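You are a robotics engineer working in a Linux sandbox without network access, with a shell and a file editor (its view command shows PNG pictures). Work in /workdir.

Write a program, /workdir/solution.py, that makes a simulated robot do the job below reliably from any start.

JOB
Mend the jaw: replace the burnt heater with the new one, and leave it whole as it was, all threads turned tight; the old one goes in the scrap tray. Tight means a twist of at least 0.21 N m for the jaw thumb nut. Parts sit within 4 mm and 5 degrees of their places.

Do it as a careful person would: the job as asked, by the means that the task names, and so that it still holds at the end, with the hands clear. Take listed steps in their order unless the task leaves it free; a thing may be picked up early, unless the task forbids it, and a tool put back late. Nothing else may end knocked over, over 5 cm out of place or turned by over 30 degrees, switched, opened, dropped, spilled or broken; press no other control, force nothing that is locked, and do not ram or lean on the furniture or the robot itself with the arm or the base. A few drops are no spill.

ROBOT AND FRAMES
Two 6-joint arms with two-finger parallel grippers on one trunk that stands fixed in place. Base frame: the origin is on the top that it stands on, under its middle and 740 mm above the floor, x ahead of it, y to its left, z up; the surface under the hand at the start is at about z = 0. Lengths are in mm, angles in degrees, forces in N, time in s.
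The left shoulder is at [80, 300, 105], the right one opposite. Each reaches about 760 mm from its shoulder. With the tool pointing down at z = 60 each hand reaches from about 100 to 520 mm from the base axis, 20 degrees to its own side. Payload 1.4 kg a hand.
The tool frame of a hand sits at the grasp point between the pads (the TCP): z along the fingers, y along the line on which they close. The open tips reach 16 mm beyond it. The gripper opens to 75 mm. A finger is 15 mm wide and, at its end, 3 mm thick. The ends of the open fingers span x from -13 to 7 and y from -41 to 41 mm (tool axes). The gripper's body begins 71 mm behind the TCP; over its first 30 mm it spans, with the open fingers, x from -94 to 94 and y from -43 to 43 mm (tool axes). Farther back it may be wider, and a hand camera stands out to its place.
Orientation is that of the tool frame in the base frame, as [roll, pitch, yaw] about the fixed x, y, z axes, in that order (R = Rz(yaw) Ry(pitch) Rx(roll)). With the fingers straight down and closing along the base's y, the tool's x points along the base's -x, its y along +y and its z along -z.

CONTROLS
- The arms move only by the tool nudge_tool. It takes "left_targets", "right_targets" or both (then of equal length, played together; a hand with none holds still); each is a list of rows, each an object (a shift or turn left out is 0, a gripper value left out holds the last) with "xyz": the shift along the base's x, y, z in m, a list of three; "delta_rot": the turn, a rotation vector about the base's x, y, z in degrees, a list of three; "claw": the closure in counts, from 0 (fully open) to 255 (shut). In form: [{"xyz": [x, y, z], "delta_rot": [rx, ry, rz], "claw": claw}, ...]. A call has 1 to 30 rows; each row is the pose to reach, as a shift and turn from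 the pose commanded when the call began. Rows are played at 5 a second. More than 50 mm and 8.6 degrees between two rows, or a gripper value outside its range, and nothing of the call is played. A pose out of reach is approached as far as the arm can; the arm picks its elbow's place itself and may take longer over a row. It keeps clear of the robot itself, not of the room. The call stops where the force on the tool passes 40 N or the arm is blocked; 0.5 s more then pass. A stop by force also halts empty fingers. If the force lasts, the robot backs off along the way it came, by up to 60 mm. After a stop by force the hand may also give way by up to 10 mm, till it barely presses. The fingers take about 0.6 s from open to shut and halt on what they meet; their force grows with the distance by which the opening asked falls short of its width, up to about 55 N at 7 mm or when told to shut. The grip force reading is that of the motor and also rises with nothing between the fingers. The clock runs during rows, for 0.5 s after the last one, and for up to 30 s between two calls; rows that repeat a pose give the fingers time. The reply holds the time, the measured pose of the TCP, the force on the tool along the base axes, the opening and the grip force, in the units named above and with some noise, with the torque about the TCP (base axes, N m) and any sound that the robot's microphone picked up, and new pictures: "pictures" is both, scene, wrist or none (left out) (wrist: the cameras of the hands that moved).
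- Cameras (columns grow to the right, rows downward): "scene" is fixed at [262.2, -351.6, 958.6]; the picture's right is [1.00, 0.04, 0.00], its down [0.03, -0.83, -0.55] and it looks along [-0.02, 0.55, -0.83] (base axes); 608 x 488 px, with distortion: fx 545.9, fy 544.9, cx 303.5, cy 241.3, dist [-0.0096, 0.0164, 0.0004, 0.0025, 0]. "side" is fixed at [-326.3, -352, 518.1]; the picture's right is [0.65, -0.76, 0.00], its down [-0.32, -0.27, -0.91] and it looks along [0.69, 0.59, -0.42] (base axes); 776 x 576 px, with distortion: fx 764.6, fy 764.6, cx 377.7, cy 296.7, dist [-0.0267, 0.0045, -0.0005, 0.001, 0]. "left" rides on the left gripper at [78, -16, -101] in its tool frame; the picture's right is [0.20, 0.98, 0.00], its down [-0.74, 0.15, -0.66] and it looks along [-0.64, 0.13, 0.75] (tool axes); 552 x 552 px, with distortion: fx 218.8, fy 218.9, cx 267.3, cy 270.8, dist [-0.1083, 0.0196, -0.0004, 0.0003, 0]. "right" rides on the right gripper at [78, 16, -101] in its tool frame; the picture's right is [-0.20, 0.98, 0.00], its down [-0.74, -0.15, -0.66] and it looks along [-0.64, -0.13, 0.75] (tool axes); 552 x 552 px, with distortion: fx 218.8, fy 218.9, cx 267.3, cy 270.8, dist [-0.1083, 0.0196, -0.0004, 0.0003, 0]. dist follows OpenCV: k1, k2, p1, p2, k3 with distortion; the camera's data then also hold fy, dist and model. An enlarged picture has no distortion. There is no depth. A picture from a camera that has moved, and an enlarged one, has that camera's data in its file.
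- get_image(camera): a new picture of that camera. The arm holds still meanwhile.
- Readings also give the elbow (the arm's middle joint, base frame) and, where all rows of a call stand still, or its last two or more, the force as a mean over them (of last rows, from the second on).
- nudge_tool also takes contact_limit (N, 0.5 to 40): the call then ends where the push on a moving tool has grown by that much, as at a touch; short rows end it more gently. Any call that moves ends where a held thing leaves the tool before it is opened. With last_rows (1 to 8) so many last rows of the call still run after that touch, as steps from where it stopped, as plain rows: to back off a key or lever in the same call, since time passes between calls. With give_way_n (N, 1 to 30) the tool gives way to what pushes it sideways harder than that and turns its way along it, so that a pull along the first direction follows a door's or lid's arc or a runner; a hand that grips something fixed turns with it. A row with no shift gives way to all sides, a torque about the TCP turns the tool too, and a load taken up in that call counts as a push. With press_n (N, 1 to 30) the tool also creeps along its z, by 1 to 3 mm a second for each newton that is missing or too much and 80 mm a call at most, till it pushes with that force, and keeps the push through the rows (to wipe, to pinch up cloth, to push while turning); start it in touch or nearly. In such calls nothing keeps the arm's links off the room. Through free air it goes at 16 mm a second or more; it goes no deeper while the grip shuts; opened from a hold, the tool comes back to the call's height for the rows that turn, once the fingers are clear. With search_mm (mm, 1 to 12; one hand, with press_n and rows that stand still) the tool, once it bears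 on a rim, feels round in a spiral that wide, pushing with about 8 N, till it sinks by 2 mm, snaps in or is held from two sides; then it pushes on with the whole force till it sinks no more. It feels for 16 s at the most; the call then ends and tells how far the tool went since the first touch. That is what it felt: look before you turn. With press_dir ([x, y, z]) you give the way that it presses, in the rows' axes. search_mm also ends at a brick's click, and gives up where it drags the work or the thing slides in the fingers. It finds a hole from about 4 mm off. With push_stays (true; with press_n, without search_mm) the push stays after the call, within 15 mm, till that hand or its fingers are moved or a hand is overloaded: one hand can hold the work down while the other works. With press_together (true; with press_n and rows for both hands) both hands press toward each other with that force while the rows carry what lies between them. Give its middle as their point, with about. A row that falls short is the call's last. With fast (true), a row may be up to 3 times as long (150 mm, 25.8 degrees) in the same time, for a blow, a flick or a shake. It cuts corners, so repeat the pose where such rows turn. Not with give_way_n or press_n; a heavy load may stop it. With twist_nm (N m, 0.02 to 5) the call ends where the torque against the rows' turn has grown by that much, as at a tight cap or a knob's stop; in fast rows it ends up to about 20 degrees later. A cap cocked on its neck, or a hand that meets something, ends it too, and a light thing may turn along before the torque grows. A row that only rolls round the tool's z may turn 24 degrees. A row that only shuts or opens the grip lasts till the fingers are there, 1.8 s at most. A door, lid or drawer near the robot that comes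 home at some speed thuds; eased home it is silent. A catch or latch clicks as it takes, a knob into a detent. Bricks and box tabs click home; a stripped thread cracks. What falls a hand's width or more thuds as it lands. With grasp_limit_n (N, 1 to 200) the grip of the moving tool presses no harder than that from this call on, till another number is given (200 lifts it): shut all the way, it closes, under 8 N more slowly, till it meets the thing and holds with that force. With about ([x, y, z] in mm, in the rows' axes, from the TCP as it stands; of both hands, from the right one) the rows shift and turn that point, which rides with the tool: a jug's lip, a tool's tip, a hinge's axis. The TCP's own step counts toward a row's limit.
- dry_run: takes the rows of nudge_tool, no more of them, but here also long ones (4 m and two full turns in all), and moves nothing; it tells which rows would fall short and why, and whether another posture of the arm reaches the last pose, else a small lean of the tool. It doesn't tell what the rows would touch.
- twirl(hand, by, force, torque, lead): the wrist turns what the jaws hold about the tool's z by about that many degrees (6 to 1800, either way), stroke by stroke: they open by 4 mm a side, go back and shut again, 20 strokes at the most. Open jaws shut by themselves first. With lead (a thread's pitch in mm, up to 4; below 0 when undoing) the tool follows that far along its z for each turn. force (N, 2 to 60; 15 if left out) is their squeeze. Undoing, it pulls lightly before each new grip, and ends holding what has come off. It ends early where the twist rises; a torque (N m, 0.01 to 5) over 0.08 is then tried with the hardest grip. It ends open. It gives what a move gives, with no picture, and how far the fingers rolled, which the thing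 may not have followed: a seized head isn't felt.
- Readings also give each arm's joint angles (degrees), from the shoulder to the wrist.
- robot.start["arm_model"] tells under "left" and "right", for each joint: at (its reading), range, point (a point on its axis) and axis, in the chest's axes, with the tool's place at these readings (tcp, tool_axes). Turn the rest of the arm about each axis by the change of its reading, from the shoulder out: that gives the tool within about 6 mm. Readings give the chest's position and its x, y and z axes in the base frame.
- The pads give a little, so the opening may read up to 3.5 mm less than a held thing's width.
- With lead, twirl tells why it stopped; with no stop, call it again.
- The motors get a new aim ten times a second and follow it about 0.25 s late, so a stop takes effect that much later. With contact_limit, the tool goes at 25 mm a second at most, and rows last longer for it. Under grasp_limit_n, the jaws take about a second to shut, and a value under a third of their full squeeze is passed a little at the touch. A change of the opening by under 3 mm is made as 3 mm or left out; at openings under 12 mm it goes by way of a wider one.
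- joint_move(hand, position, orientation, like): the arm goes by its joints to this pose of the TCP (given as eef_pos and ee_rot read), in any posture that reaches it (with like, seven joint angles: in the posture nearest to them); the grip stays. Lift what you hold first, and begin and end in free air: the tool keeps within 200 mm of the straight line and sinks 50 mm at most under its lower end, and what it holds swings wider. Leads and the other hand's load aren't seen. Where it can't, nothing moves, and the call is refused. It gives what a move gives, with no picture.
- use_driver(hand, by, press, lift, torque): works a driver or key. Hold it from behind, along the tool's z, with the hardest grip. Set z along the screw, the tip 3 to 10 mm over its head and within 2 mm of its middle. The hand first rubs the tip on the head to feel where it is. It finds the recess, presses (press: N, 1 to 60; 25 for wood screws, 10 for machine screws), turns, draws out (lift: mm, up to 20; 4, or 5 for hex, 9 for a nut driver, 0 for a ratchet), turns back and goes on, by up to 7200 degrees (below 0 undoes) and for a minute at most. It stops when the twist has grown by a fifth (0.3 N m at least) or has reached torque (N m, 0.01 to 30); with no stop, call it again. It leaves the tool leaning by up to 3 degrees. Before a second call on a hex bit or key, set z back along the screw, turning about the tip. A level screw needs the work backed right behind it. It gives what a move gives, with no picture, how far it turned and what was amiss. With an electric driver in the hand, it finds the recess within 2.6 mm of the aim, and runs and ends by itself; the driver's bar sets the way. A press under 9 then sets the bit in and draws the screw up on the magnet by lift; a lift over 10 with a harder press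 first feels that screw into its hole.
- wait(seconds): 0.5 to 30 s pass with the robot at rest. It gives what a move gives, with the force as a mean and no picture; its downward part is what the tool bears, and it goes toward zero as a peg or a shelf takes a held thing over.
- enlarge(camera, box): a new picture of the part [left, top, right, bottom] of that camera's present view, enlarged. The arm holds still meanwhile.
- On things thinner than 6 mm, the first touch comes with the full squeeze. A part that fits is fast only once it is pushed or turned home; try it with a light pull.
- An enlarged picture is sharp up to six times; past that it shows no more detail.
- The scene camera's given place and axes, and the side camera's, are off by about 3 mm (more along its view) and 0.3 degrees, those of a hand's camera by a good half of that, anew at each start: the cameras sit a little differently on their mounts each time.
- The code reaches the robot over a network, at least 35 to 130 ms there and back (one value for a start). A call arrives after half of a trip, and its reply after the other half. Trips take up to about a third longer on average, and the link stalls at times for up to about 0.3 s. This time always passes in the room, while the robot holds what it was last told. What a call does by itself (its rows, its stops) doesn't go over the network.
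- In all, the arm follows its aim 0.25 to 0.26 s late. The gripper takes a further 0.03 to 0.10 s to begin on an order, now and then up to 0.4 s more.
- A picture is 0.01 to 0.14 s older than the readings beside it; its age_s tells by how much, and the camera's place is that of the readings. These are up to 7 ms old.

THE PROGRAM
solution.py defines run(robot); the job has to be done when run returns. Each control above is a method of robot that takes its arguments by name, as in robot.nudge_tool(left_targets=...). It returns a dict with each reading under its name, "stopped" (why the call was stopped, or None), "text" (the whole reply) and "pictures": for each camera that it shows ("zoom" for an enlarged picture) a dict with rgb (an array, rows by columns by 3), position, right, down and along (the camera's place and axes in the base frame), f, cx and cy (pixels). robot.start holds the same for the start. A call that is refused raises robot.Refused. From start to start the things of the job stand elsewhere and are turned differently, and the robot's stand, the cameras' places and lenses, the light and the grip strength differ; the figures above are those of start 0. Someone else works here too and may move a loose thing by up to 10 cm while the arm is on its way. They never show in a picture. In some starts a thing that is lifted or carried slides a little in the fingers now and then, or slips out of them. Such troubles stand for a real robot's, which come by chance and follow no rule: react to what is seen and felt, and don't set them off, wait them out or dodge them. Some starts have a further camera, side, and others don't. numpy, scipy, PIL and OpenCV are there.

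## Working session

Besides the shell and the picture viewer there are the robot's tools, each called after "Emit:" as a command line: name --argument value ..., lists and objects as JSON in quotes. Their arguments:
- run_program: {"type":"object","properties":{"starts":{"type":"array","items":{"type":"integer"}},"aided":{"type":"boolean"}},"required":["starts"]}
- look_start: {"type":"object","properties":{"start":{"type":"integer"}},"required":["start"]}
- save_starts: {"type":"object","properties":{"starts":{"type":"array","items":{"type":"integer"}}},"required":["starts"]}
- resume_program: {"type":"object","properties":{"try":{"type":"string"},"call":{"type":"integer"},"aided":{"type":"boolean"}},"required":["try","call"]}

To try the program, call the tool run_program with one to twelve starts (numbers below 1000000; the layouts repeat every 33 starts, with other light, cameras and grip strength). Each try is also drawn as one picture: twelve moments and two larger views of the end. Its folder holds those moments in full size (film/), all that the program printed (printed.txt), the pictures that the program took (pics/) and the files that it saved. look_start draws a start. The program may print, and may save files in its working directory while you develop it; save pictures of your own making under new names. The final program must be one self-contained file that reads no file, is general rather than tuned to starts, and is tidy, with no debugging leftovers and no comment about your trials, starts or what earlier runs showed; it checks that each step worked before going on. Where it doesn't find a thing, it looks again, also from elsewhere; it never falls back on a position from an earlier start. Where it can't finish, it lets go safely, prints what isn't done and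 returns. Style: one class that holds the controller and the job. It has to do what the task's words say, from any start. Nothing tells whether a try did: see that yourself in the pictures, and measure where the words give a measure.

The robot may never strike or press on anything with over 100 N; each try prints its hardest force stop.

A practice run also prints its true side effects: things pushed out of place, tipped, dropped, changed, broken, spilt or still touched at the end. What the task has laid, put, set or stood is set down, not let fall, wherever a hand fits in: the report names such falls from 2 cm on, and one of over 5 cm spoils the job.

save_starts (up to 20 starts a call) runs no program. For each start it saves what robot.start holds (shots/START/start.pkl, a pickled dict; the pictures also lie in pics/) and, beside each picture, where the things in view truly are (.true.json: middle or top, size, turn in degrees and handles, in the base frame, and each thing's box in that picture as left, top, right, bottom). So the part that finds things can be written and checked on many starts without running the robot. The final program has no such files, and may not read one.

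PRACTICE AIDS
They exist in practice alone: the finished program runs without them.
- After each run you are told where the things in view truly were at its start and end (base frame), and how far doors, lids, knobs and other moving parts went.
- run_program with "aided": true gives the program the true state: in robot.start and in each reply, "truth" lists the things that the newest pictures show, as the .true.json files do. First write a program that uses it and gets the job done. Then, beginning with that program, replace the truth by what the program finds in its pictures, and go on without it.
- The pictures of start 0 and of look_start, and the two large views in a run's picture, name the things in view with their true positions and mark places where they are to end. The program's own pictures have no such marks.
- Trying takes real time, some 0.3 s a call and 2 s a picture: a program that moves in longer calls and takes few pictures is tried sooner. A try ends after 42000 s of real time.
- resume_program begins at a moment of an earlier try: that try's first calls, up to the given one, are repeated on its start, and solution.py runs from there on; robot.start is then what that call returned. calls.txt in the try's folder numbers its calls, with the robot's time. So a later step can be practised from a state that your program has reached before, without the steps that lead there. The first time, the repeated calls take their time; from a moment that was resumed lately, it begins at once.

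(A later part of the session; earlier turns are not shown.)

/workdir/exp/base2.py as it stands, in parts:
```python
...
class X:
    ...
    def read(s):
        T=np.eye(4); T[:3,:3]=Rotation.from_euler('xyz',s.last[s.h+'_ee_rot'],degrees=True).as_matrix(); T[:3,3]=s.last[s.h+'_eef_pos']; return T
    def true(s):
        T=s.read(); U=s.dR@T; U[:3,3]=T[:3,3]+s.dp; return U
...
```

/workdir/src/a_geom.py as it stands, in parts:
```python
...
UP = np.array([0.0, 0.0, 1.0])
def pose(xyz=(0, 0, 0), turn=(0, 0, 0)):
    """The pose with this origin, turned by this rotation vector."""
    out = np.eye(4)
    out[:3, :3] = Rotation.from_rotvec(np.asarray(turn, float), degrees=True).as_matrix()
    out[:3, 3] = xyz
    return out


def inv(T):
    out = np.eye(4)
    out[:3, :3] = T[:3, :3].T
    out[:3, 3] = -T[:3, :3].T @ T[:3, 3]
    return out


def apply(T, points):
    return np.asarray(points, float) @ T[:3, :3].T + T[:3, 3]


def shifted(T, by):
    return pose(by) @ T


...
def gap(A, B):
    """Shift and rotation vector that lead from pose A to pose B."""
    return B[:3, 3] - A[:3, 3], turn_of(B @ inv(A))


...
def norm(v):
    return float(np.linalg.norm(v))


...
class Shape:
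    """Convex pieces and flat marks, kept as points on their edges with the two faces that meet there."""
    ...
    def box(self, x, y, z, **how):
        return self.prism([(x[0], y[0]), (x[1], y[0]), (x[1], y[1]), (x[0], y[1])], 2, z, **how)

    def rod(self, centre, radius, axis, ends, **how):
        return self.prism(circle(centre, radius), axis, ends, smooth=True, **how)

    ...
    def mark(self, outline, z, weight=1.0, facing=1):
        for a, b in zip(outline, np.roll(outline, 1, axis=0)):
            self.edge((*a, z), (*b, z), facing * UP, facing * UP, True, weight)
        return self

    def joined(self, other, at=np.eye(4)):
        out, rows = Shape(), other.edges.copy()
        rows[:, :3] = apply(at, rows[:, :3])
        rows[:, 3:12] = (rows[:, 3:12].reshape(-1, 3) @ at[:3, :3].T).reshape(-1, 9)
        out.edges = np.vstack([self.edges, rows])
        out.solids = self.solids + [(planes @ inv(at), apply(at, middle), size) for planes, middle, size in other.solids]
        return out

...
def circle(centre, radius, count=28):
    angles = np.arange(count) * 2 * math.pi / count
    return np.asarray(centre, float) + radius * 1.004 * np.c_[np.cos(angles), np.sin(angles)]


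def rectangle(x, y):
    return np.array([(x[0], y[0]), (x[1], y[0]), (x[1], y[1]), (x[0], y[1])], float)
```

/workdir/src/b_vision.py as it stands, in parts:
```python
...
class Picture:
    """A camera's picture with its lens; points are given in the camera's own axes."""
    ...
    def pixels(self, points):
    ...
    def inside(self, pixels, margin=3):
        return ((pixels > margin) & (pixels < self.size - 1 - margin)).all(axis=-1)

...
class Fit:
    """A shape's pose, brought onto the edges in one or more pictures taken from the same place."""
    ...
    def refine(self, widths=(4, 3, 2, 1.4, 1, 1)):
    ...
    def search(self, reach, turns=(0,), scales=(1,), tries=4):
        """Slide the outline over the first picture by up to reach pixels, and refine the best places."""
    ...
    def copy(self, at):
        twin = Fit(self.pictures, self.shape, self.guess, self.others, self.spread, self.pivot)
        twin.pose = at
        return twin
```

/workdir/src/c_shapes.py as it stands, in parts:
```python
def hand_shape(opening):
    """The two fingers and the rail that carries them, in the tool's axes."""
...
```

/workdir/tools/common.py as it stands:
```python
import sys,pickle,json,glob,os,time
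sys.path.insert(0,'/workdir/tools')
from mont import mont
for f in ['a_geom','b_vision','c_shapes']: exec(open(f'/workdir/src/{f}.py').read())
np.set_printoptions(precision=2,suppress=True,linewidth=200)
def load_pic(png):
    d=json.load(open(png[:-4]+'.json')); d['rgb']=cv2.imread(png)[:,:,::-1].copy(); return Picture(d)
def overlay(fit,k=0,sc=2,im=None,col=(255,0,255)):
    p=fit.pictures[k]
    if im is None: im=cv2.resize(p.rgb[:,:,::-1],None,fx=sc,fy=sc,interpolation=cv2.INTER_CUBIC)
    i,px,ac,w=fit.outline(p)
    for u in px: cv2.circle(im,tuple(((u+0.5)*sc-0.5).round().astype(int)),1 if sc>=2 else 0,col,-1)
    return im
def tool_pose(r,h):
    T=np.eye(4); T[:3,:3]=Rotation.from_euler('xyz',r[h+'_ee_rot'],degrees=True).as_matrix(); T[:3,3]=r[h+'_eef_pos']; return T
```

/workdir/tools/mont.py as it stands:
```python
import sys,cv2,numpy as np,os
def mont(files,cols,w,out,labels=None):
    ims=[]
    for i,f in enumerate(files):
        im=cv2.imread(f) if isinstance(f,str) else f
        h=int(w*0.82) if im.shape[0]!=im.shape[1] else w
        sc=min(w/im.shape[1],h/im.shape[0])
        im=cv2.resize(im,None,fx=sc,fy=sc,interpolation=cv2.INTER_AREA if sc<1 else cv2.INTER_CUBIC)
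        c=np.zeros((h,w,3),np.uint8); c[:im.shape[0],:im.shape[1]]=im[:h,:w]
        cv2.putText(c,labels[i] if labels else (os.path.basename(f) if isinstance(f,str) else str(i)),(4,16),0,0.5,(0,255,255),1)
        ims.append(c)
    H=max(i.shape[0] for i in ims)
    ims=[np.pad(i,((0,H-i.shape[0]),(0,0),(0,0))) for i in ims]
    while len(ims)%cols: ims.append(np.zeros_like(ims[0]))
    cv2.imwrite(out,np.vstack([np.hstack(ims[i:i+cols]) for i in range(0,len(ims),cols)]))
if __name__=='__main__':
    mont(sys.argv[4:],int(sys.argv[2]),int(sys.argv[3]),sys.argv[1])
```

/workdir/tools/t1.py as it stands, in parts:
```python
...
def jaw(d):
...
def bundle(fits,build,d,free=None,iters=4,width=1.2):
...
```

View /workdir/view/m1.png

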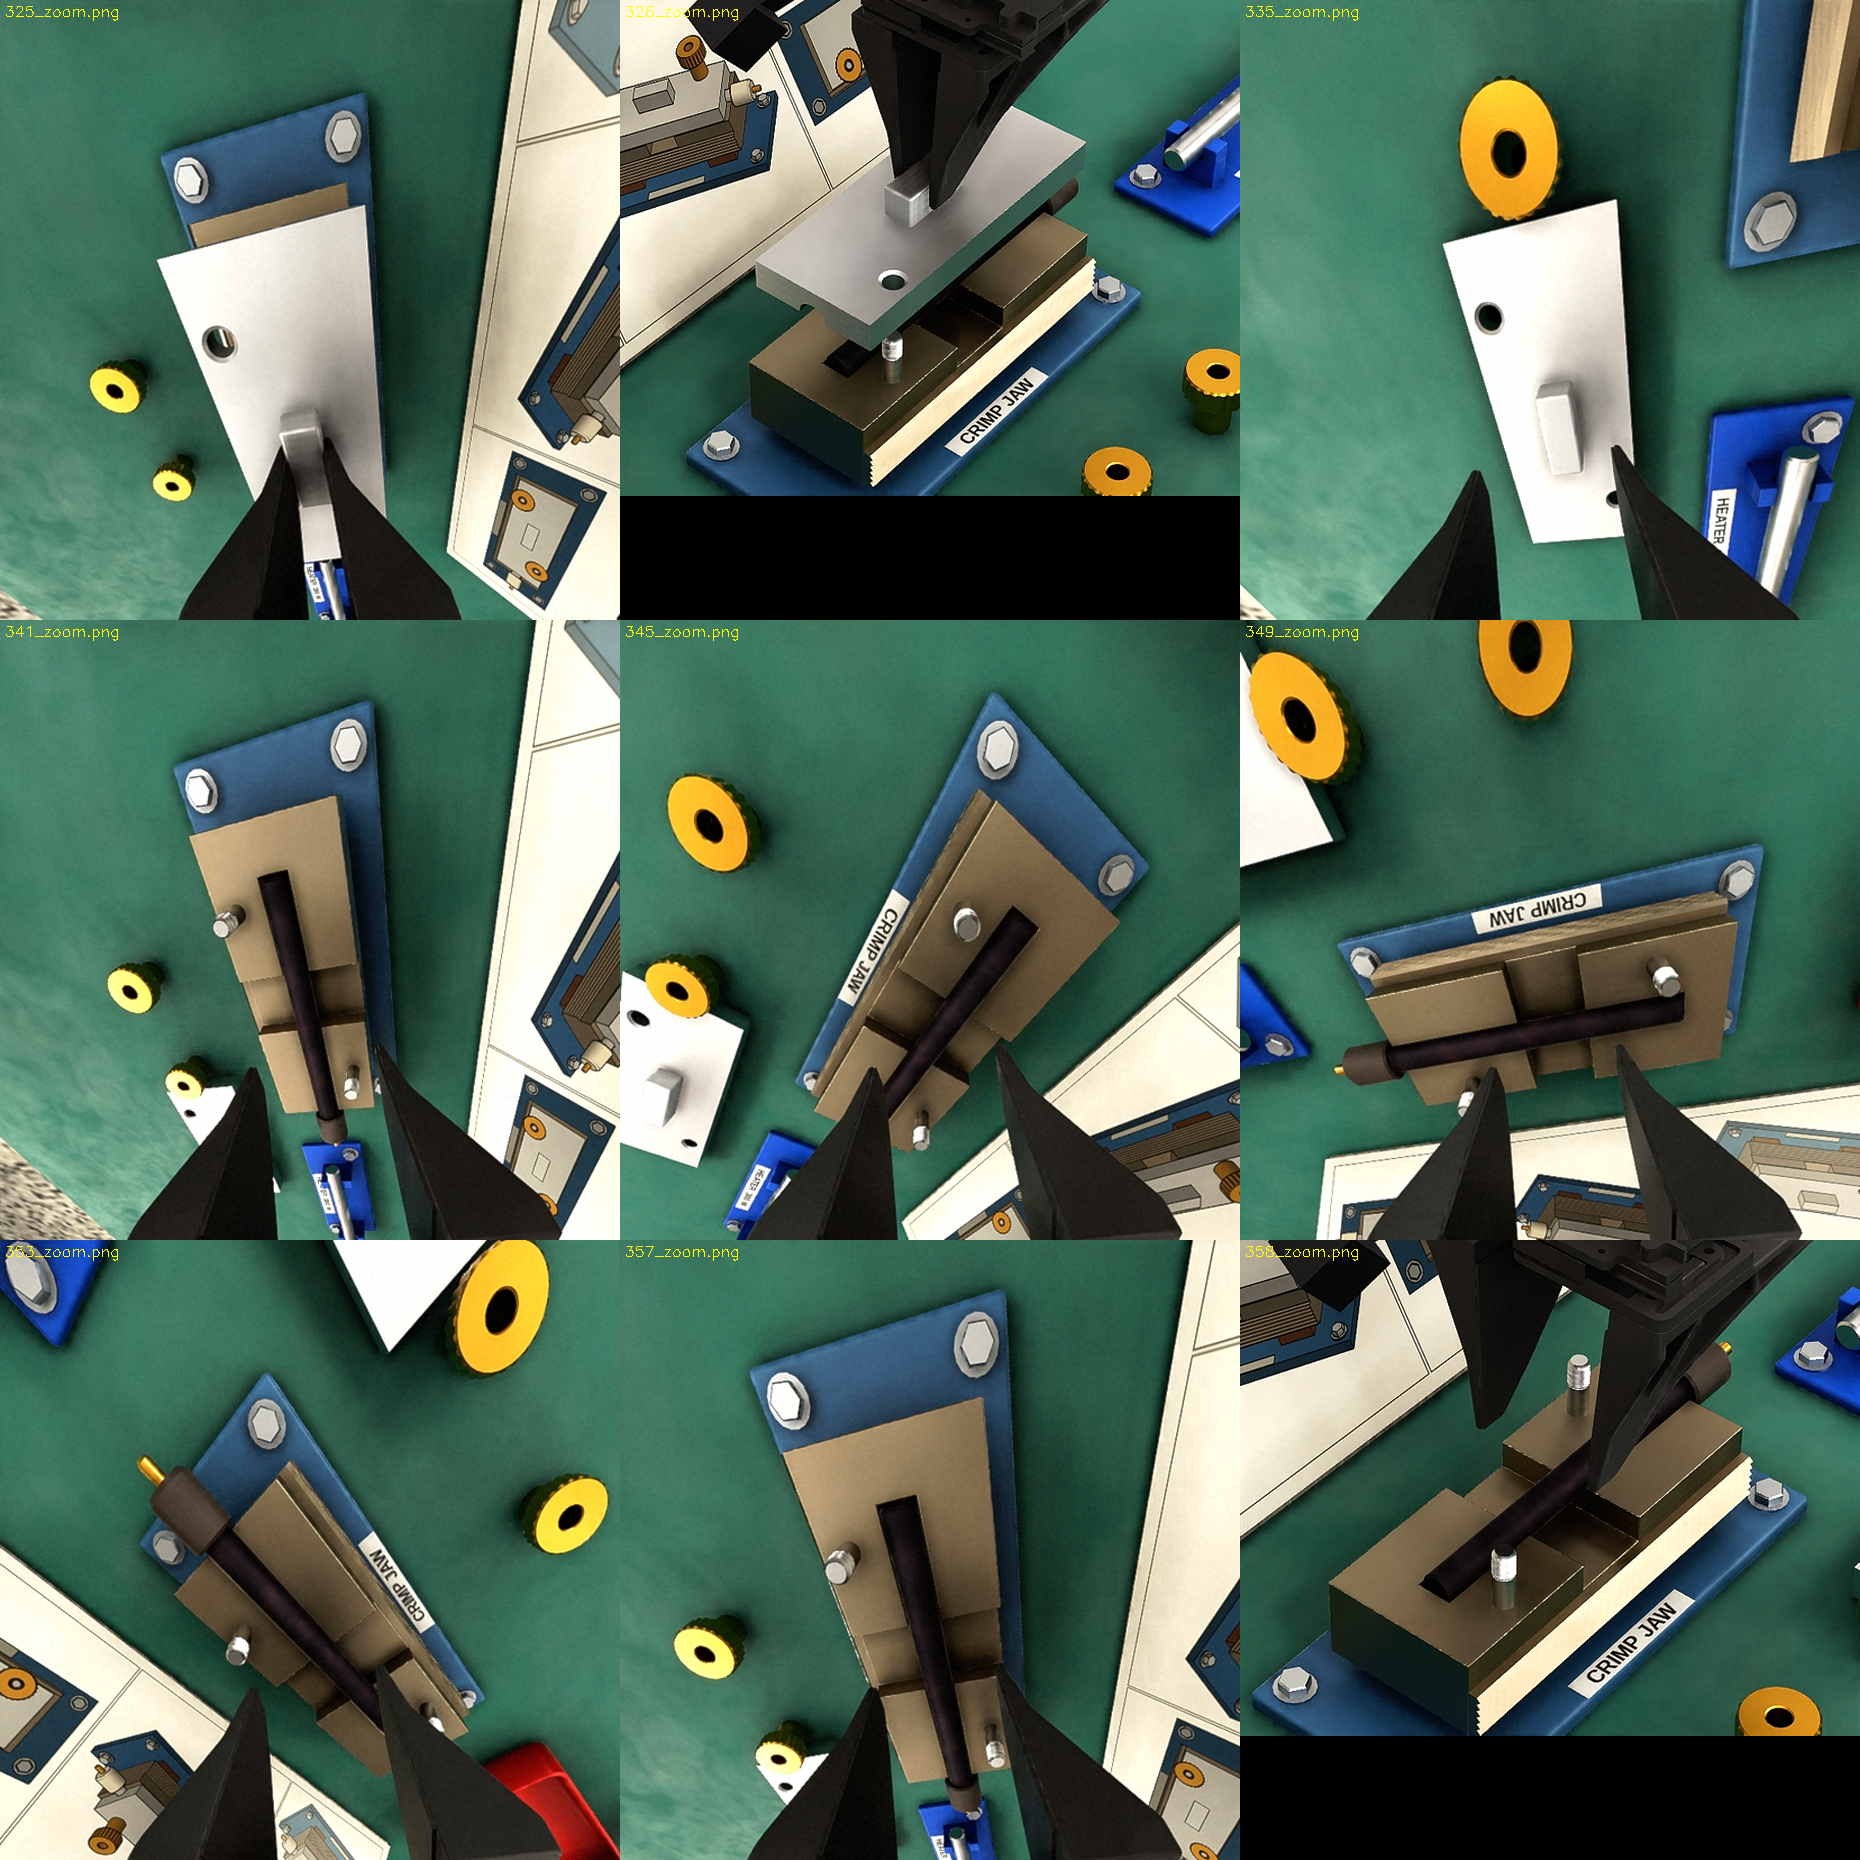

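```bash
cd /workdir; cat > tools/t5.py <<'E'
from common import *
from t1 import bundle
D0=dict(px=99.83,py=44.85,pz=7,bx=89,by=34,wr=7.5,wz=9.25,jx=75,jy=30,jz=49.3,jz0=15,fy=-34,fz=39,lx=30.2,ly0=-44.8,ly1=-35.3,lz=8,gx=18,gz=38,sr=3.9,sz=74,tr=2.8,tz=76,ex=-56,hr=6.2,hz=49.7,hx0=77.4,hx1=97.8,headr=9.3,pin=106.6)
def body(d):
    g=type('g',(),d)
    s=Shape().box((-g.px,g.px),(-g.py,g.py),(0,g.pz),rims=(0.3,1))
    for a in (-1,1):
        for b in (-1,1): s.mark(circle((a*g.bx,b*g.by),g.wr),g.wz)
    s.mark(rectangle((-g.lx,g.lx),(g.ly0,g.ly1)),g.lz)
    s.box((-g.jx,g.jx),(-g.jy,g.jy),(g.jz0,g.gz),rims=(1,0)).box((-g.jx,g.jx),(g.fy,-g.jy),(g.jz0+2,g.fz),weight=0.5)
    s.box((-g.jx,-g.gx),(-g.jy,g.jy),(g.gz,g.jz),rims=(0.3,1)).box((g.gx,g.jx),(-g.jy,g.jy),(g.gz,g.jz),rims=(0.3,1))
    for a in (-1,1):
        c=(45*a,20*a); s.rod(c,g.sr,2,(g.jz,g.sz),rims=(0.5,0.3)).mark(circle(c,g.tr),g.tz)
    s.rod((0,g.hz),g.headr,0,(g.hx0,g.hx1)).rod((0,g.hz),2.2,0,(g.hx1,g.pin)).rod((0,g.hz),g.hr,0,(g.ex,g.hx0))
    return s
start,log=pickle.load(open('runs/009_start1/log.pkl','rb'))
fx=[n for n,l in enumerate(log) if l[0]=='fix']; fits=[]; S=body(D0)
for n in fx[-5:]:
    d=log[n][3]; P=Picture(log[n-2][3]['pictures']['right']); Z=Picture(log[n-1][3]['pictures']['zoom'])
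    fits.append(Fit([Z,P],S,d['fit'],Shape().joined(hand_shape(45),inv(d['mount'])),pivot=(0,0,50)).refine())
J=pose((357,-138,0),(0,0,-45))
Z=Picture(log[-2][3]['pictures']['zoom']); fits.append(Fit([Z],S,inv(Z.pose)@J,pivot=(0,0,50)).search(40,(-2,0,2),(0.97,1,1.03)))
d=bundle(fits,body,D0,free=[k for k in D0 if k not in('bx','by','wz')],iters=6); print([round(f.support,2) for f in fits])
ims=[overlay(fits[i]) for i in (1,2)]
# heater rest
R0=dict(x0=-74,x1=74,y=27.5,z=6,bx=63.5,by=18,wr=7.5,wz=7.3,lx0=-36,lx1=34,ly0=-25,ly1=-14,lz=6,p0=-50,p1=-42,p2=50,p3=57,pyo=14,pyi=7.3,pc=2.3,pz=28,hx=-66,hy=2,hz=26,hr=6.2,h0=67,h1=87,headr=9.4,pin=97)
def rest(d):
    g=type('g',(),d)
    s=Shape().box((g.x0,g.x1),(-g.y,g.y),(0,g.z),rims=(0.3,1))
    for a in (-1,1): s.mark(circle((a*g.bx,-a*g.by),g.wr),g.wz)
    s.mark(rectangle((g.lx0,g.lx1),(g.ly0,g.ly1)),g.lz)
    for xs in ((g.p0,g.p1),(g.p2,g.p3)):
        s.box(xs,(g.pc-g.pyo,g.pc-g.pyi),(g.z,g.pz),weight=0.3).box(xs,(g.pc+g.pyi,g.pc+g.pyo),(g.z,g.pz),weight=0.3)
    c=(g.hy,g.hz)
    s.rod(c,g.headr,0,(g.h0,g.h1)).rod(c,2.2,0,(g.h1,g.pin)).rod(c,g.hr,0,(g.hx,g.h0))
    return s
start,log=pickle.load(open('runs/005_start1/log.pkl','rb')); S=rest(R0); fits=[]; RP=pose((231.5,-17.3,0))
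for n in (49,54,59):
    P=Picture(log[n][3]['pictures']['right']); Z=Picture(log[n+1][3]['pictures']['zoom'])
    f=Fit([P],S,inv(P.pose)@J@RP,pivot=(0,0,10)).search(30,(-4,0,4),(0.94,1,1.06)); fits.append(Fit([Z,P],S,f.pose,pivot=(0,0,10)).refine())
Z=load_pic('runs/004_start0/pics/006_zoom.png'); fits.append(Fit([Z],S,inv(Z.pose)@pose((357,209,0),(0,0,-135))@RP).search(40,(-2,0,2),(0.97,1,1.03)))
d=bundle(fits,rest,R0,free=[k for k in R0 if k not in('bx','by','wz')],iters=6); print([round(f.support,2) for f in fits])
mont(ims+[overlay(fits[i]) for i in (1,2)],4,500,'view/m1.png')
E
python3 tools/t5.py
cat > tools/t6.py <<'E'
from common import *
def load(runs):
    out=[]
    for r in runs:
        start,log=pickle.load(open(glob.glob(f'runs/{r}*/log.pkl')[0],'rb'))
        out+=[l[3] for l in log if l[0]=='fix' and l[3]['sup']>0.64]
    return out
F=load(['007','008','009']); st=pickle.load(open('shots/1/start.pkl','rb')); am=st['arm_model']['right']; ch=np.array(st['chest position'])
I=[0,1,3,4,5,6]; at=np.array(am['at'])[I]; pts=np.array(am['point'])[I]+ch; ax=np.array(am['axis'])[I]
T0=np.eye(4); T0[:3,:3]=Rotation.from_matrix(np.array(am['tool_axes']).T).as_matrix(); T0[:3,3]=am['tcp']+ch
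def fk(q):
    T=np.eye(4); L=[]
    for a,p,d in zip(ax,pts,q-at):
        L.append(apply(T,p)); T=T@pose(p,a/norm(a)*d)@pose(-p)
    return T@T0,np.array(L)
for f in F:
    q=np.array(f['q'])[I]; print(q,*gap(f['read'],fk(q)[0]),'|',*gap(f['read'],f['U']))
E
python3 tools/t6.py
```

```text
px=99.92(0.00), py=44.96(0.02), pz=6.74(0.08), wr=7.56(0.02), jx=74.89(0.03), jy=30.12(0.02), jz=49.29(0.09), jz0=17.17(0.12), fy=-34.13(0.04), fz=38.53(0.11), lx=30.25(0.08), ly0=-45.09(0.05), ly1=-35.57(0.05), lz=7.96(0.12), gx=15.10(0.03), gz=38.18(0.15), sr=3.84(0.03), sz=72.02(0.19), tr=3.06(0.04), tz=72.78(0.13), ex=-56.99(0.09), hr=6.16(0.03), hz=49.07(0.10), hx0=77.38(0.08), hx1=97.96(0.10), headr=9.14(0.04), pin=107.01(0.16)
[0.79, 0.78, 0.75, 0.77, 0.74, 0.69]
x0=-73.90(0.06), x1=73.43(0.12), y=27.30(0.04), z=4.43(0.08), wr=7.06(0.03), lx0=-34.36(0.08), lx1=34.97(0.11), ly0=-24.96(0.04), ly1=-13.65(0.03), lz=5.87(0.08), p0=-48.70(0.09), p1=-39.12(0.10), p2=49.75(0.17), p3=59.02(0.22), pyo=13.79(0.04), pyi=7.15(0.05), pc=2.53(0.05), pz=27.17(0.11), hx=-64.96(0.08), hy=1.71(0.04), hz=24.53(0.09), hr=6.11(0.02), h0=66.15(0.13), h1=85.22(0.15), headr=9.51(0.03), pin=96.43(0.19)
[0.69, 0.67, 0.65, 0.64]
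[21.9 29.  66.8 84.2 90.1 21.7] [-0.05 -0.06 -0.07] [ 0.01 -0.03  0.1 ] | [ 0.33 -4.83 -0.6 ] [1.14 3.14 0.55]
[21.9 30.3 67.8 79.7 92.2 22.3] [-0.12  0.09  0.23] [0.   0.03 0.09] | [-0.29 -5.83 -1.16] [1.01 3.37 0.77]
[21.9 29.8 73.9 73.5 92.2 22.9] [-0.28  0.11 -0.06] [ 0.07  0.07 -0.02] | [-0.36 -5.78 -1.8 ] [0.84 3.35 0.76]
[18.1 23.9 73.4 79.8 92.6 70.3] [-0.03 -0.2  -0.39] [ 0.04  0.08 -0.03] | [-0.32 -5.52 -2.02] [1.07 3.51 0.53]
[22.  29.9 66.9 80.  91.9 21.9] [ 0.05  0.04 -0.11] [ 0.03  0.03 -0.04] | [ 0.26 -6.48 -1.91] [0.96 3.37 0.58]
[22.2 30.  68.8 78.3 92.5 23. ] [-0.07 -0.02 -0.47] [-0.06  0.06 -0.03] | [ 0.1  -6.54 -1.69] [0.94 3.16 0.43]
[22.2 30.3 64.7 81.9 92.5 23. ] [0.18 0.1  0.05] [ 0.01 -0.03 -0.03] | [ 0.11 -6.22 -1.7 ] [0.94 3.16 0.47]
[21.9 29.1 66.6 84.3 90.1 21.7] [-0.13 -0.33  0.04] [ 0.01 -0.03 -0.  ] | [ 0.35 -5.12 -0.64] [1.12 3.16 0.52]
[17.7 19.7 81.4 76.  92.2 88.4] [0.25 0.22 0.34] [ 0.07 -0.12 -0.01] | [-1.36 -4.15 -2.76] [1.13 3.46 0.82]
[17.6 20.1 87.  69.7 92.2 88.4] [0.01 0.38 0.56] [ 0.03 -0.03 -0.03] | [-1.13 -4.44 -2.34] [1.25 3.39 0.79]
[ 31.4  21.7  85.3  70.1  92.9 -76.9] [-0.09  0.37  0.32] [ 0.06 -0.06 -0.04] | [-1.18 -5.99 -5.43] [0.7  3.61 0.75]
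[29.7  6.4 97.  74.3 92.6 87.8] [-0.02 -0.15 -0.16] [ 0.01  0.01 -0.01] | [-0.26 -6.96 -3.34] [0.11 3.74 0.6 ]
[ 29.5   5.9 104.5  66.3  92.2  87.3] [-0.09  0.    0.03] [ 0.01 -0.11  0.07] | [-0.72 -6.57 -3.03] [0.02 3.61 0.77]
[ 45.9   8.  102.5  66.5  92.6 -76. ] [-0.47 -0.07 -0.31] [-0.03  0.06 -0.03] | [ 0.35 -9.02 -5.83] [-0.5   3.54  0.86]
[23.5 15.6 85.5 76.1 91.1 69.9] [ 0.17  0.5  -0.03] [ 0.04 -0.03  0.03] | [-0.75 -5.14 -2.6 ] [0.52 3.65 0.77]
[23.4 15.8 95.8 65.3 92.  68.9] [ 0.04 -0.23  0.17] [-0.    0.03 -0.01] | [-0.13 -6.27 -2.31] [0.58 3.68 0.54]
[25.7 26.2 71.7 86.1 94.7 71.4] [-0.04  0.2  -0.13] [0.03 0.02 0.01] | [ 1.6  -6.29 -1.68] [0.51 3.71 0.3 ]
[27.2 20.7 85.9 70.2 91.7 27.1] [-0.14 -0.37  0.03] [-0.05 -0.02 -0.05] | [ 0.93 -7.47 -2.22] [0.51 3.52 0.58]
[ 32.4  21.9  84.2  70.6  91.6 -12.7] [0.14 0.05 0.02] [-0.08 -0.03  0.  ] | [ 1.24 -7.89 -2.77] [0.13 3.78 0.54]
[ 34.6  16.1  91.2  69.5  91.9 -70.7] [-0.32  0.12 -0.  ] [-0.05  0.05  0.02] | [ 0.05 -7.9  -6.  ] [0.29 3.57 0.53]
[22.9 15.9 94.7 65.8 91.4 68.4] [-0.32 -0.08 -0.04] [ 0.08  0.03 -0.01] | [ 0.07 -6.9  -2.62] [0.66 3.73 0.54]
```

View /workdir/view/m1.png

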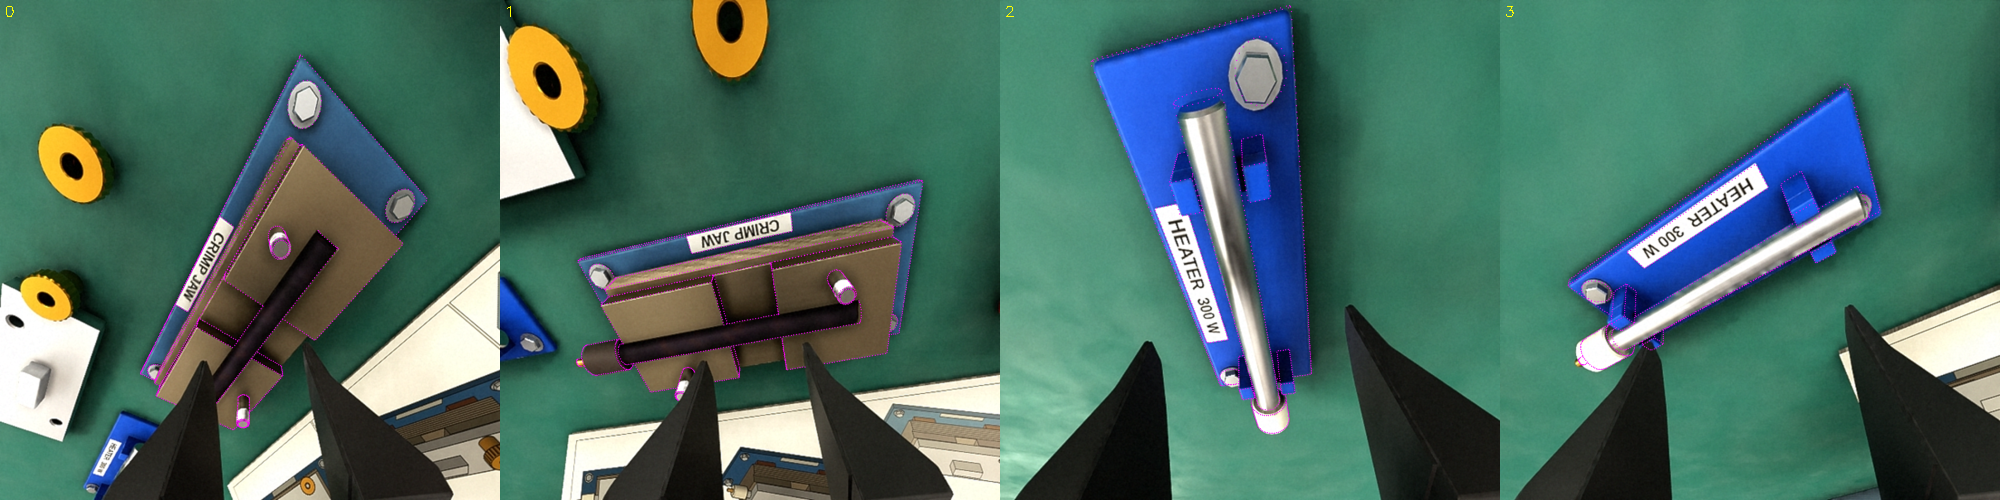

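```bash
cd /workdir; cat > tools/t7.py <<'E'
import re
src=open('tools/t6.py').read().split('for f in F:')[0]; exec(src)
exec(open('tools/t1.py').read().split("def bundle")[0].split('from common import *')[1])
# add the views of run 005
start,log=pickle.load(open('runs/005_start1/log.pkl','rb')); J=pose((357,-138,0),(0,0,-45)); S=jaw(dict(D0,px=99.83,py=44.85,pz=6.9,wr=7.5,jz=49.3,fz=39,ly0=-44.9,ly1=-35.4,ntop=93,barz0=49.7))
for n,(name,tag,k,r) in enumerate(log):
    if name=='get_image' and n not in (49,54):
        P=Picture(r['pictures']['right']); Z=Picture(log[n+1][3]['pictures']['zoom']); T=tool_pose(log[n-1][3],'right'); M=shifted(inv(T)@P.pose,(-4.24,-2.42,3.92))
        O=Shape().joined(hand_shape(75),inv(M))
        f=Fit([P],S,inv(P.pose)@J,O,pivot=(0,0,50)).search(30,(-4,0,4),(0.94,1,1.06)); f=Fit([Z,P],S,f.pose,O,pivot=(0,0,50)).refine()
        F.append(dict(U=J@inv(f.pose)@inv(M),read=T,q=log[n-1][3]['right_joint angles']))
def jac(q):
    T=np.eye(4); A=[];Pn=[]
    for a,p,d in zip(ax,pts,q-at):
        A.append(T[:3,:3]@a); Pn.append(apply(T,p)); T=T@pose(p,a/norm(a)*d)@pose(-p)
    T=T@T0; A=np.array(A);Pn=np.array(Pn)
    Jm=np.vstack([np.cross(A,T[:3,3]-Pn).T*math.pi/180,A.T])
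    m=apply(T,(-44,0,-130)); g=np.cross(m-Pn,-UP); g=(g*A).sum(1)/300
    return Jm,g,T
def design(q,kind):
    Jm,g,T=jac(q); cols=[Jm*2]
    if 'g' in kind: cols.append((Jm*g)[:,1:5]*1.5)
    if 'b' in kind: cols.append(np.vstack([np.eye(3),np.zeros((3,3))])*2); cols.append(np.r_[np.cross(UP,T[:3,3]-J[:3,3])*math.pi/180,UP][:,None]*0.4)
    if 't' in kind: cols.append(np.vstack([T[:3,:3],np.zeros((3,3))])*0.6); cols.append(np.vstack([np.zeros((3,3)),T[:3,:3]])*0.25)
    if 'l' in kind: cols.append(Jm*(q-at)/60*0.5)
    return np.hstack(cols)
W=1/np.array([.4,.4,.4,.15,.15,.15])
for kind in ('','b','bt','gb','gbt','gbtl'):
    A=np.array([design(np.array(f['q'])[I],kind)*W[:,None] for f in F]); y=np.array([np.r_[gap(f['read'],f['U'])]*W for f in F])
    R=[]
    for i in range(len(F)):
        k=np.arange(len(F))!=i; a=A[k].reshape(-1,A.shape[2]); x=np.linalg.solve(a.T@a+np.eye(a.shape[1]),a.T@y[k].ravel()); R.append((y[i]-A[i]@x)/W)
    R=np.array(R); print(kind,'rms',np.sqrt((R**2).mean(0)),'max',abs(R).max(0),'\n   x',x)
    if kind=='gbt': R0=R
print(R0)
E
python3 tools/t7.py
```

```text
 rms [1.29 2.31 1.52 0.27 0.26 0.17] max [2.95 5.83 2.98 1.07 0.67 0.37] 
   x [-0.87  0.98 -0.93  1.27 -1.08 -1.08]
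b rms [0.85 0.85 0.44 0.25 0.2  0.14] max [1.92 2.13 0.89 0.78 0.41 0.26] 
   x [-0.65  0.04  0.26  1.1  -1.07 -0.45  4.64  0.2  -0.44  2.29]
bt rms [0.53 0.83 0.38 0.23 0.21 0.13] max [1.41 2.18 1.04 0.82 0.57 0.22] 
   x [-0.77 -0.15  0.36  1.21 -1.13 -0.67  4.96  1.06 -1.27  1.55 -1.33  1.04 -0.38  0.42 -0.57 -0.42]
gb rms [0.76 0.89 0.51 0.22 0.19 0.13] max [1.76 2.29 1.61 0.74 0.53 0.25] 
   x [-0.61  0.91 -0.31  1.13 -1.07 -0.38 -0.66  0.36  1.15 -0.61  3.62 -0.55 -0.12  2.5 ]
gbt rms [0.52 0.87 0.46 0.21 0.16 0.13] max [1.16 1.99 1.41 0.8  0.47 0.22] 
   x [-0.73  0.26  0.03  1.25 -1.13 -0.6  -0.29  0.19  1.63 -0.22  4.46  0.58 -0.91  1.78 -1.16  0.84  0.79  0.46 -0.52 -0.34]
gbtl rms [0.53 0.99 0.46 0.21 0.17 0.17] max [1.16 3.23 1.36 0.83 0.56 0.53] 
   x [-0.61  0.46 -0.33  1.3  -1.14 -0.67 -0.25  0.25  1.19 -0.13  3.42  0.25 -0.92  1.55 -1.51  0.96  0.54  0.5  -0.43 -0.39 -1.4  -0.44  0.23 -0.35  0.34  0.08]
[[-0.2   0.72  0.35  0.16 -0.15  0.04]
 [-0.49  0.07  0.45  0.11  0.03  0.17]
 [-0.33  0.24 -0.09 -0.05 -0.    0.14]
 [-0.04 -0.16  0.2   0.06  0.06 -0.09]
 [ 0.11 -0.55 -0.16  0.09  0.02 -0.06]
 [ 0.   -0.54  0.07  0.09 -0.21 -0.2 ]
 [-0.11 -0.25  0.07  0.09 -0.21 -0.17]
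 [-0.18  0.42  0.31  0.14 -0.13  0.  ]
 [-0.9   1.19  0.09  0.1  -0.06  0.21]
 [-0.4   0.96  0.59  0.24 -0.13  0.17]
 [-1.1   1.12  0.46  0.2  -0.03  0.11]
 [-0.07 -0.36 -0.57 -0.16  0.02  0.01]
 [-0.27  0.21 -0.04 -0.24 -0.11  0.14]
 [-0.2  -0.24  0.15 -0.04 -0.17  0.22]
 [-0.65  0.82 -0.48 -0.17  0.11  0.16]
 [ 0.46 -0.24 -0.07 -0.11  0.14 -0.09]
 [ 1.16 -0.06 -0.88 -0.23  0.18 -0.07]
 [ 0.95 -0.94 -0.38 -0.02  0.06 -0.06]
 [ 1.05 -0.75  0.07 -0.21  0.31 -0.11]
 [ 0.2  -0.82 -0.39 -0.01 -0.08 -0.13]
 [ 0.66 -0.96 -0.33 -0.04  0.2  -0.11]
 [-0.23 -0.68  0.28  0.05 -0.05 -0.07]
 [-0.07 -0.25 -0.02  0.03  0.08 -0.07]
 [ 0.39 -0.41  0.1   0.04 -0.13 -0.03]
 [ 0.27  0.55  0.19 -0.07 -0.17  0.12]
 [-0.    1.05  0.28 -0.24 -0.    0.11]
 [-0.2  -0.29 -0.19 -0.13 -0.11 -0.06]
 [ 0.01 -1.35  0.    0.14 -0.24 -0.21]
 [ 0.98  1.59  1.19 -0.36 -0.17  0.21]
 [ 0.1   1.99  0.07  0.16 -0.2   0.09]
 [-0.15 -1.99 -1.41  0.8   0.47 -0.2 ]]
```

```bash
cd /workdir; grep -E "^(turned|pull|at t)" runs/009_start1/printed.txt | sed -n '13,47p' | awk '{print}' | sed -E 's/ z \[[^]]*\]//; s/ w .*//' | paste - - - | sed -E 's/t [0-9.]+ J//g; s/yaw [-0-9.]+//g; s/T \[[^]]*\]//g' | cut -c1-200
cat > tools/t8.py <<'E'
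from common import *
def truth(s):
    T={}
    for f in glob.glob(f'shots/{s}/pics/*.true.json'):
        for t in json.load(open(f))['things']:
            if 'centre' in t: T[t['name']]=pose((*t['centre'][:2],0),(0,0,t['yaw']))
    return T
if __name__=='__main__':
    pts=dict(table=[(x,-90,0) for x in (-60,0,60)],tray=[(-270+x,-10,4) for x in (-50,0,50)],rest=[(200,5,5),(240,5,5),(260,-40,5)],plate=[(88,0,8),(-88,0,8),(50,-40,8),(50,39,8)],nut=[(45+9,20,94),(-45-9,-20,94)],bar=[(40,-15,64),(-40,15,64)])
    R={k:[] for k in pts}
    for s in sorted(map(int,os.listdir('shots'))):
        if not os.path.exists(f'shots/{s}/start.pkl'): continue
        d=pickle.load(open(f'shots/{s}/start.pkl','rb')); J=truth(s)['clamp bar']
        for c in ('scene','side'):
            P=Picture(d['pictures'][c])
            for k,p in pts.items():
                u=P.pixels(apply(inv(P.pose)@J,p)); u=u[P.inside(u)].round().astype(int)
                R[k]+=list(cv2.cvtColor(P.rgb,cv2.COLOR_RGB2HSV)[u[:,1],u[:,0]])
    for k,v in R.items(): print(k,np.percentile(np.array(v),[10,25,50,75,90],axis=0).T.astype(int).tolist())
    ss=[2,4,7,9,11,17]; ims=[]
    for s in ss:
        d=pickle.load(open(f'shots/{s}/start.pkl','rb')); P=Picture(d['pictures']['side']); ims.append(P.rgb[:,:,::-1].copy())
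    mont(ims,3,560,'view/m1.png',[str(s) for s in ss])
E
python3 tools/t8.py
```

```text
at  [44.27 19.68 95.37]  F [1.2, 0.2, -0.7] 	turned  [ 45.47  18.9  100.07]  F [1.8, 2.0, 8.1] 	pull  [ 45.54  18.55 100.97]  F [-0.3, -0.8, -3.2] 
at  [45.4  20.81 97.47]  F [-1.7, -0.4, -0.3] 	turned  [ 45.9   18.9  100.77]  F [0.0, 0.5, 5.6] 	pull  [ 45.62  18.9  101.47]  F [-2.2, -2.0, -4.5] 
at  [44.91 19.61 96.77]  F [1.7, 0.8, 0.8] 	turned  [ 45.54  18.83 101.37]  F [0.5, 1.7, 8.0] 	pull  [ 45.69  18.83 101.87]  F [-2.1, -3.0, -1.8] 
at  [45.47 20.6  97.87]  F [0.1, 0.6, 0.0] 	turned  [ 45.47  19.19 101.47]  F [0.6, 1.5, 8.7] 	pull  [ 45.9   18.9  101.87]  F [-2.0, -0.9, -1.4] 
at  [44.98 19.82 98.07]  F [1.5, 0.5, -0.4] 	turned  [ 45.47  19.19 102.07]  F [0.4, 1.7, 8.5] 	pull  [ 45.83  18.98 102.37]  F [-2.8, -1.3, -2.5] 
at  [45.62 19.19 98.07]  F [1.0, 1.0, 1.1] 	turned  [ 45.97  18.83 102.47]  F [0.9, 2.8, 8.0] 	pull  [ 45.9   18.76 103.17]  F [-2.7, -1.6, -5.3] 
at  [44.7  19.97 98.57]  F [0.6, 0.9, 0.1] 	turned  [ 45.9   19.05 102.57]  F [1.0, 1.5, 5.9] 	pull  [ 46.04  18.9  104.27]  F [-1.3, -0.3, -0.8] 
at  [ 45.33  20.04 100.17]  F [0.9, 0.6, 0.4] 	turned  [ 45.62  19.33 104.47]  F [0.8, 1.3, 5.7] 	pull  [ 45.4   19.68 104.97]  F [-1.6, -1.1, -1.2] 
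at  [45.19 20.04 98.97]  F [2.1, -0.8, 0.0] 	turned  [ 45.76  19.33 102.87]  F [-0.6, 0.5, 4.9] 	pull  [ 45.62  19.47 103.97]  F [-1.2, -1.3, -1.3] 
at  [45.12 19.82 99.27]  F [1.3, 0.5, -0.2] 	turned  [ 46.39  19.4  104.47]  F [0.9, 0.1, 6.4] 	pull  [ 45.26  19.54 104.97]  F [-1.9, -0.8, -1.7] 
at  [ 46.53  19.97 100.67]  F [1.5, 0.1, 0.7] 	turned  [ 45.54  19.26 104.47]  F [-1.1, -0.6, 4.4] 	pull  [ 45.26  19.82 106.87]  F [0.9, 0.2, 0.8] 
at  [-45.36 -19.72  92.07]  F [-1.8, -0.1, -0.3] 	turned  [-45.72 -19.51  95.57]  F [-0.9, 1.8, 8.8] 	
table [[70, 76, 79, 82, 87], [55, 118, 134, 151, 163], [54, 73, 89, 104, 119]]
tray [[1, 1, 1, 2, 2], [150, 207, 225, 236, 242], [65, 187, 212, 228, 241]]
rest [[19, 100, 111, 112, 114], [10, 38, 182, 222, 233], [38, 77, 113, 154, 218]]
plate [[17, 26, 102, 105, 107], [20, 52, 142, 186, 206], [28, 43, 68, 107, 170]]
nut [[16, 18, 19, 22, 30], [114, 169, 194, 214, 244], [64, 108, 143, 206, 246]]
bar [[11, 15, 19, 23, 104], [7, 14, 27, 41, 61], [119, 142, 175, 230, 248]]
```

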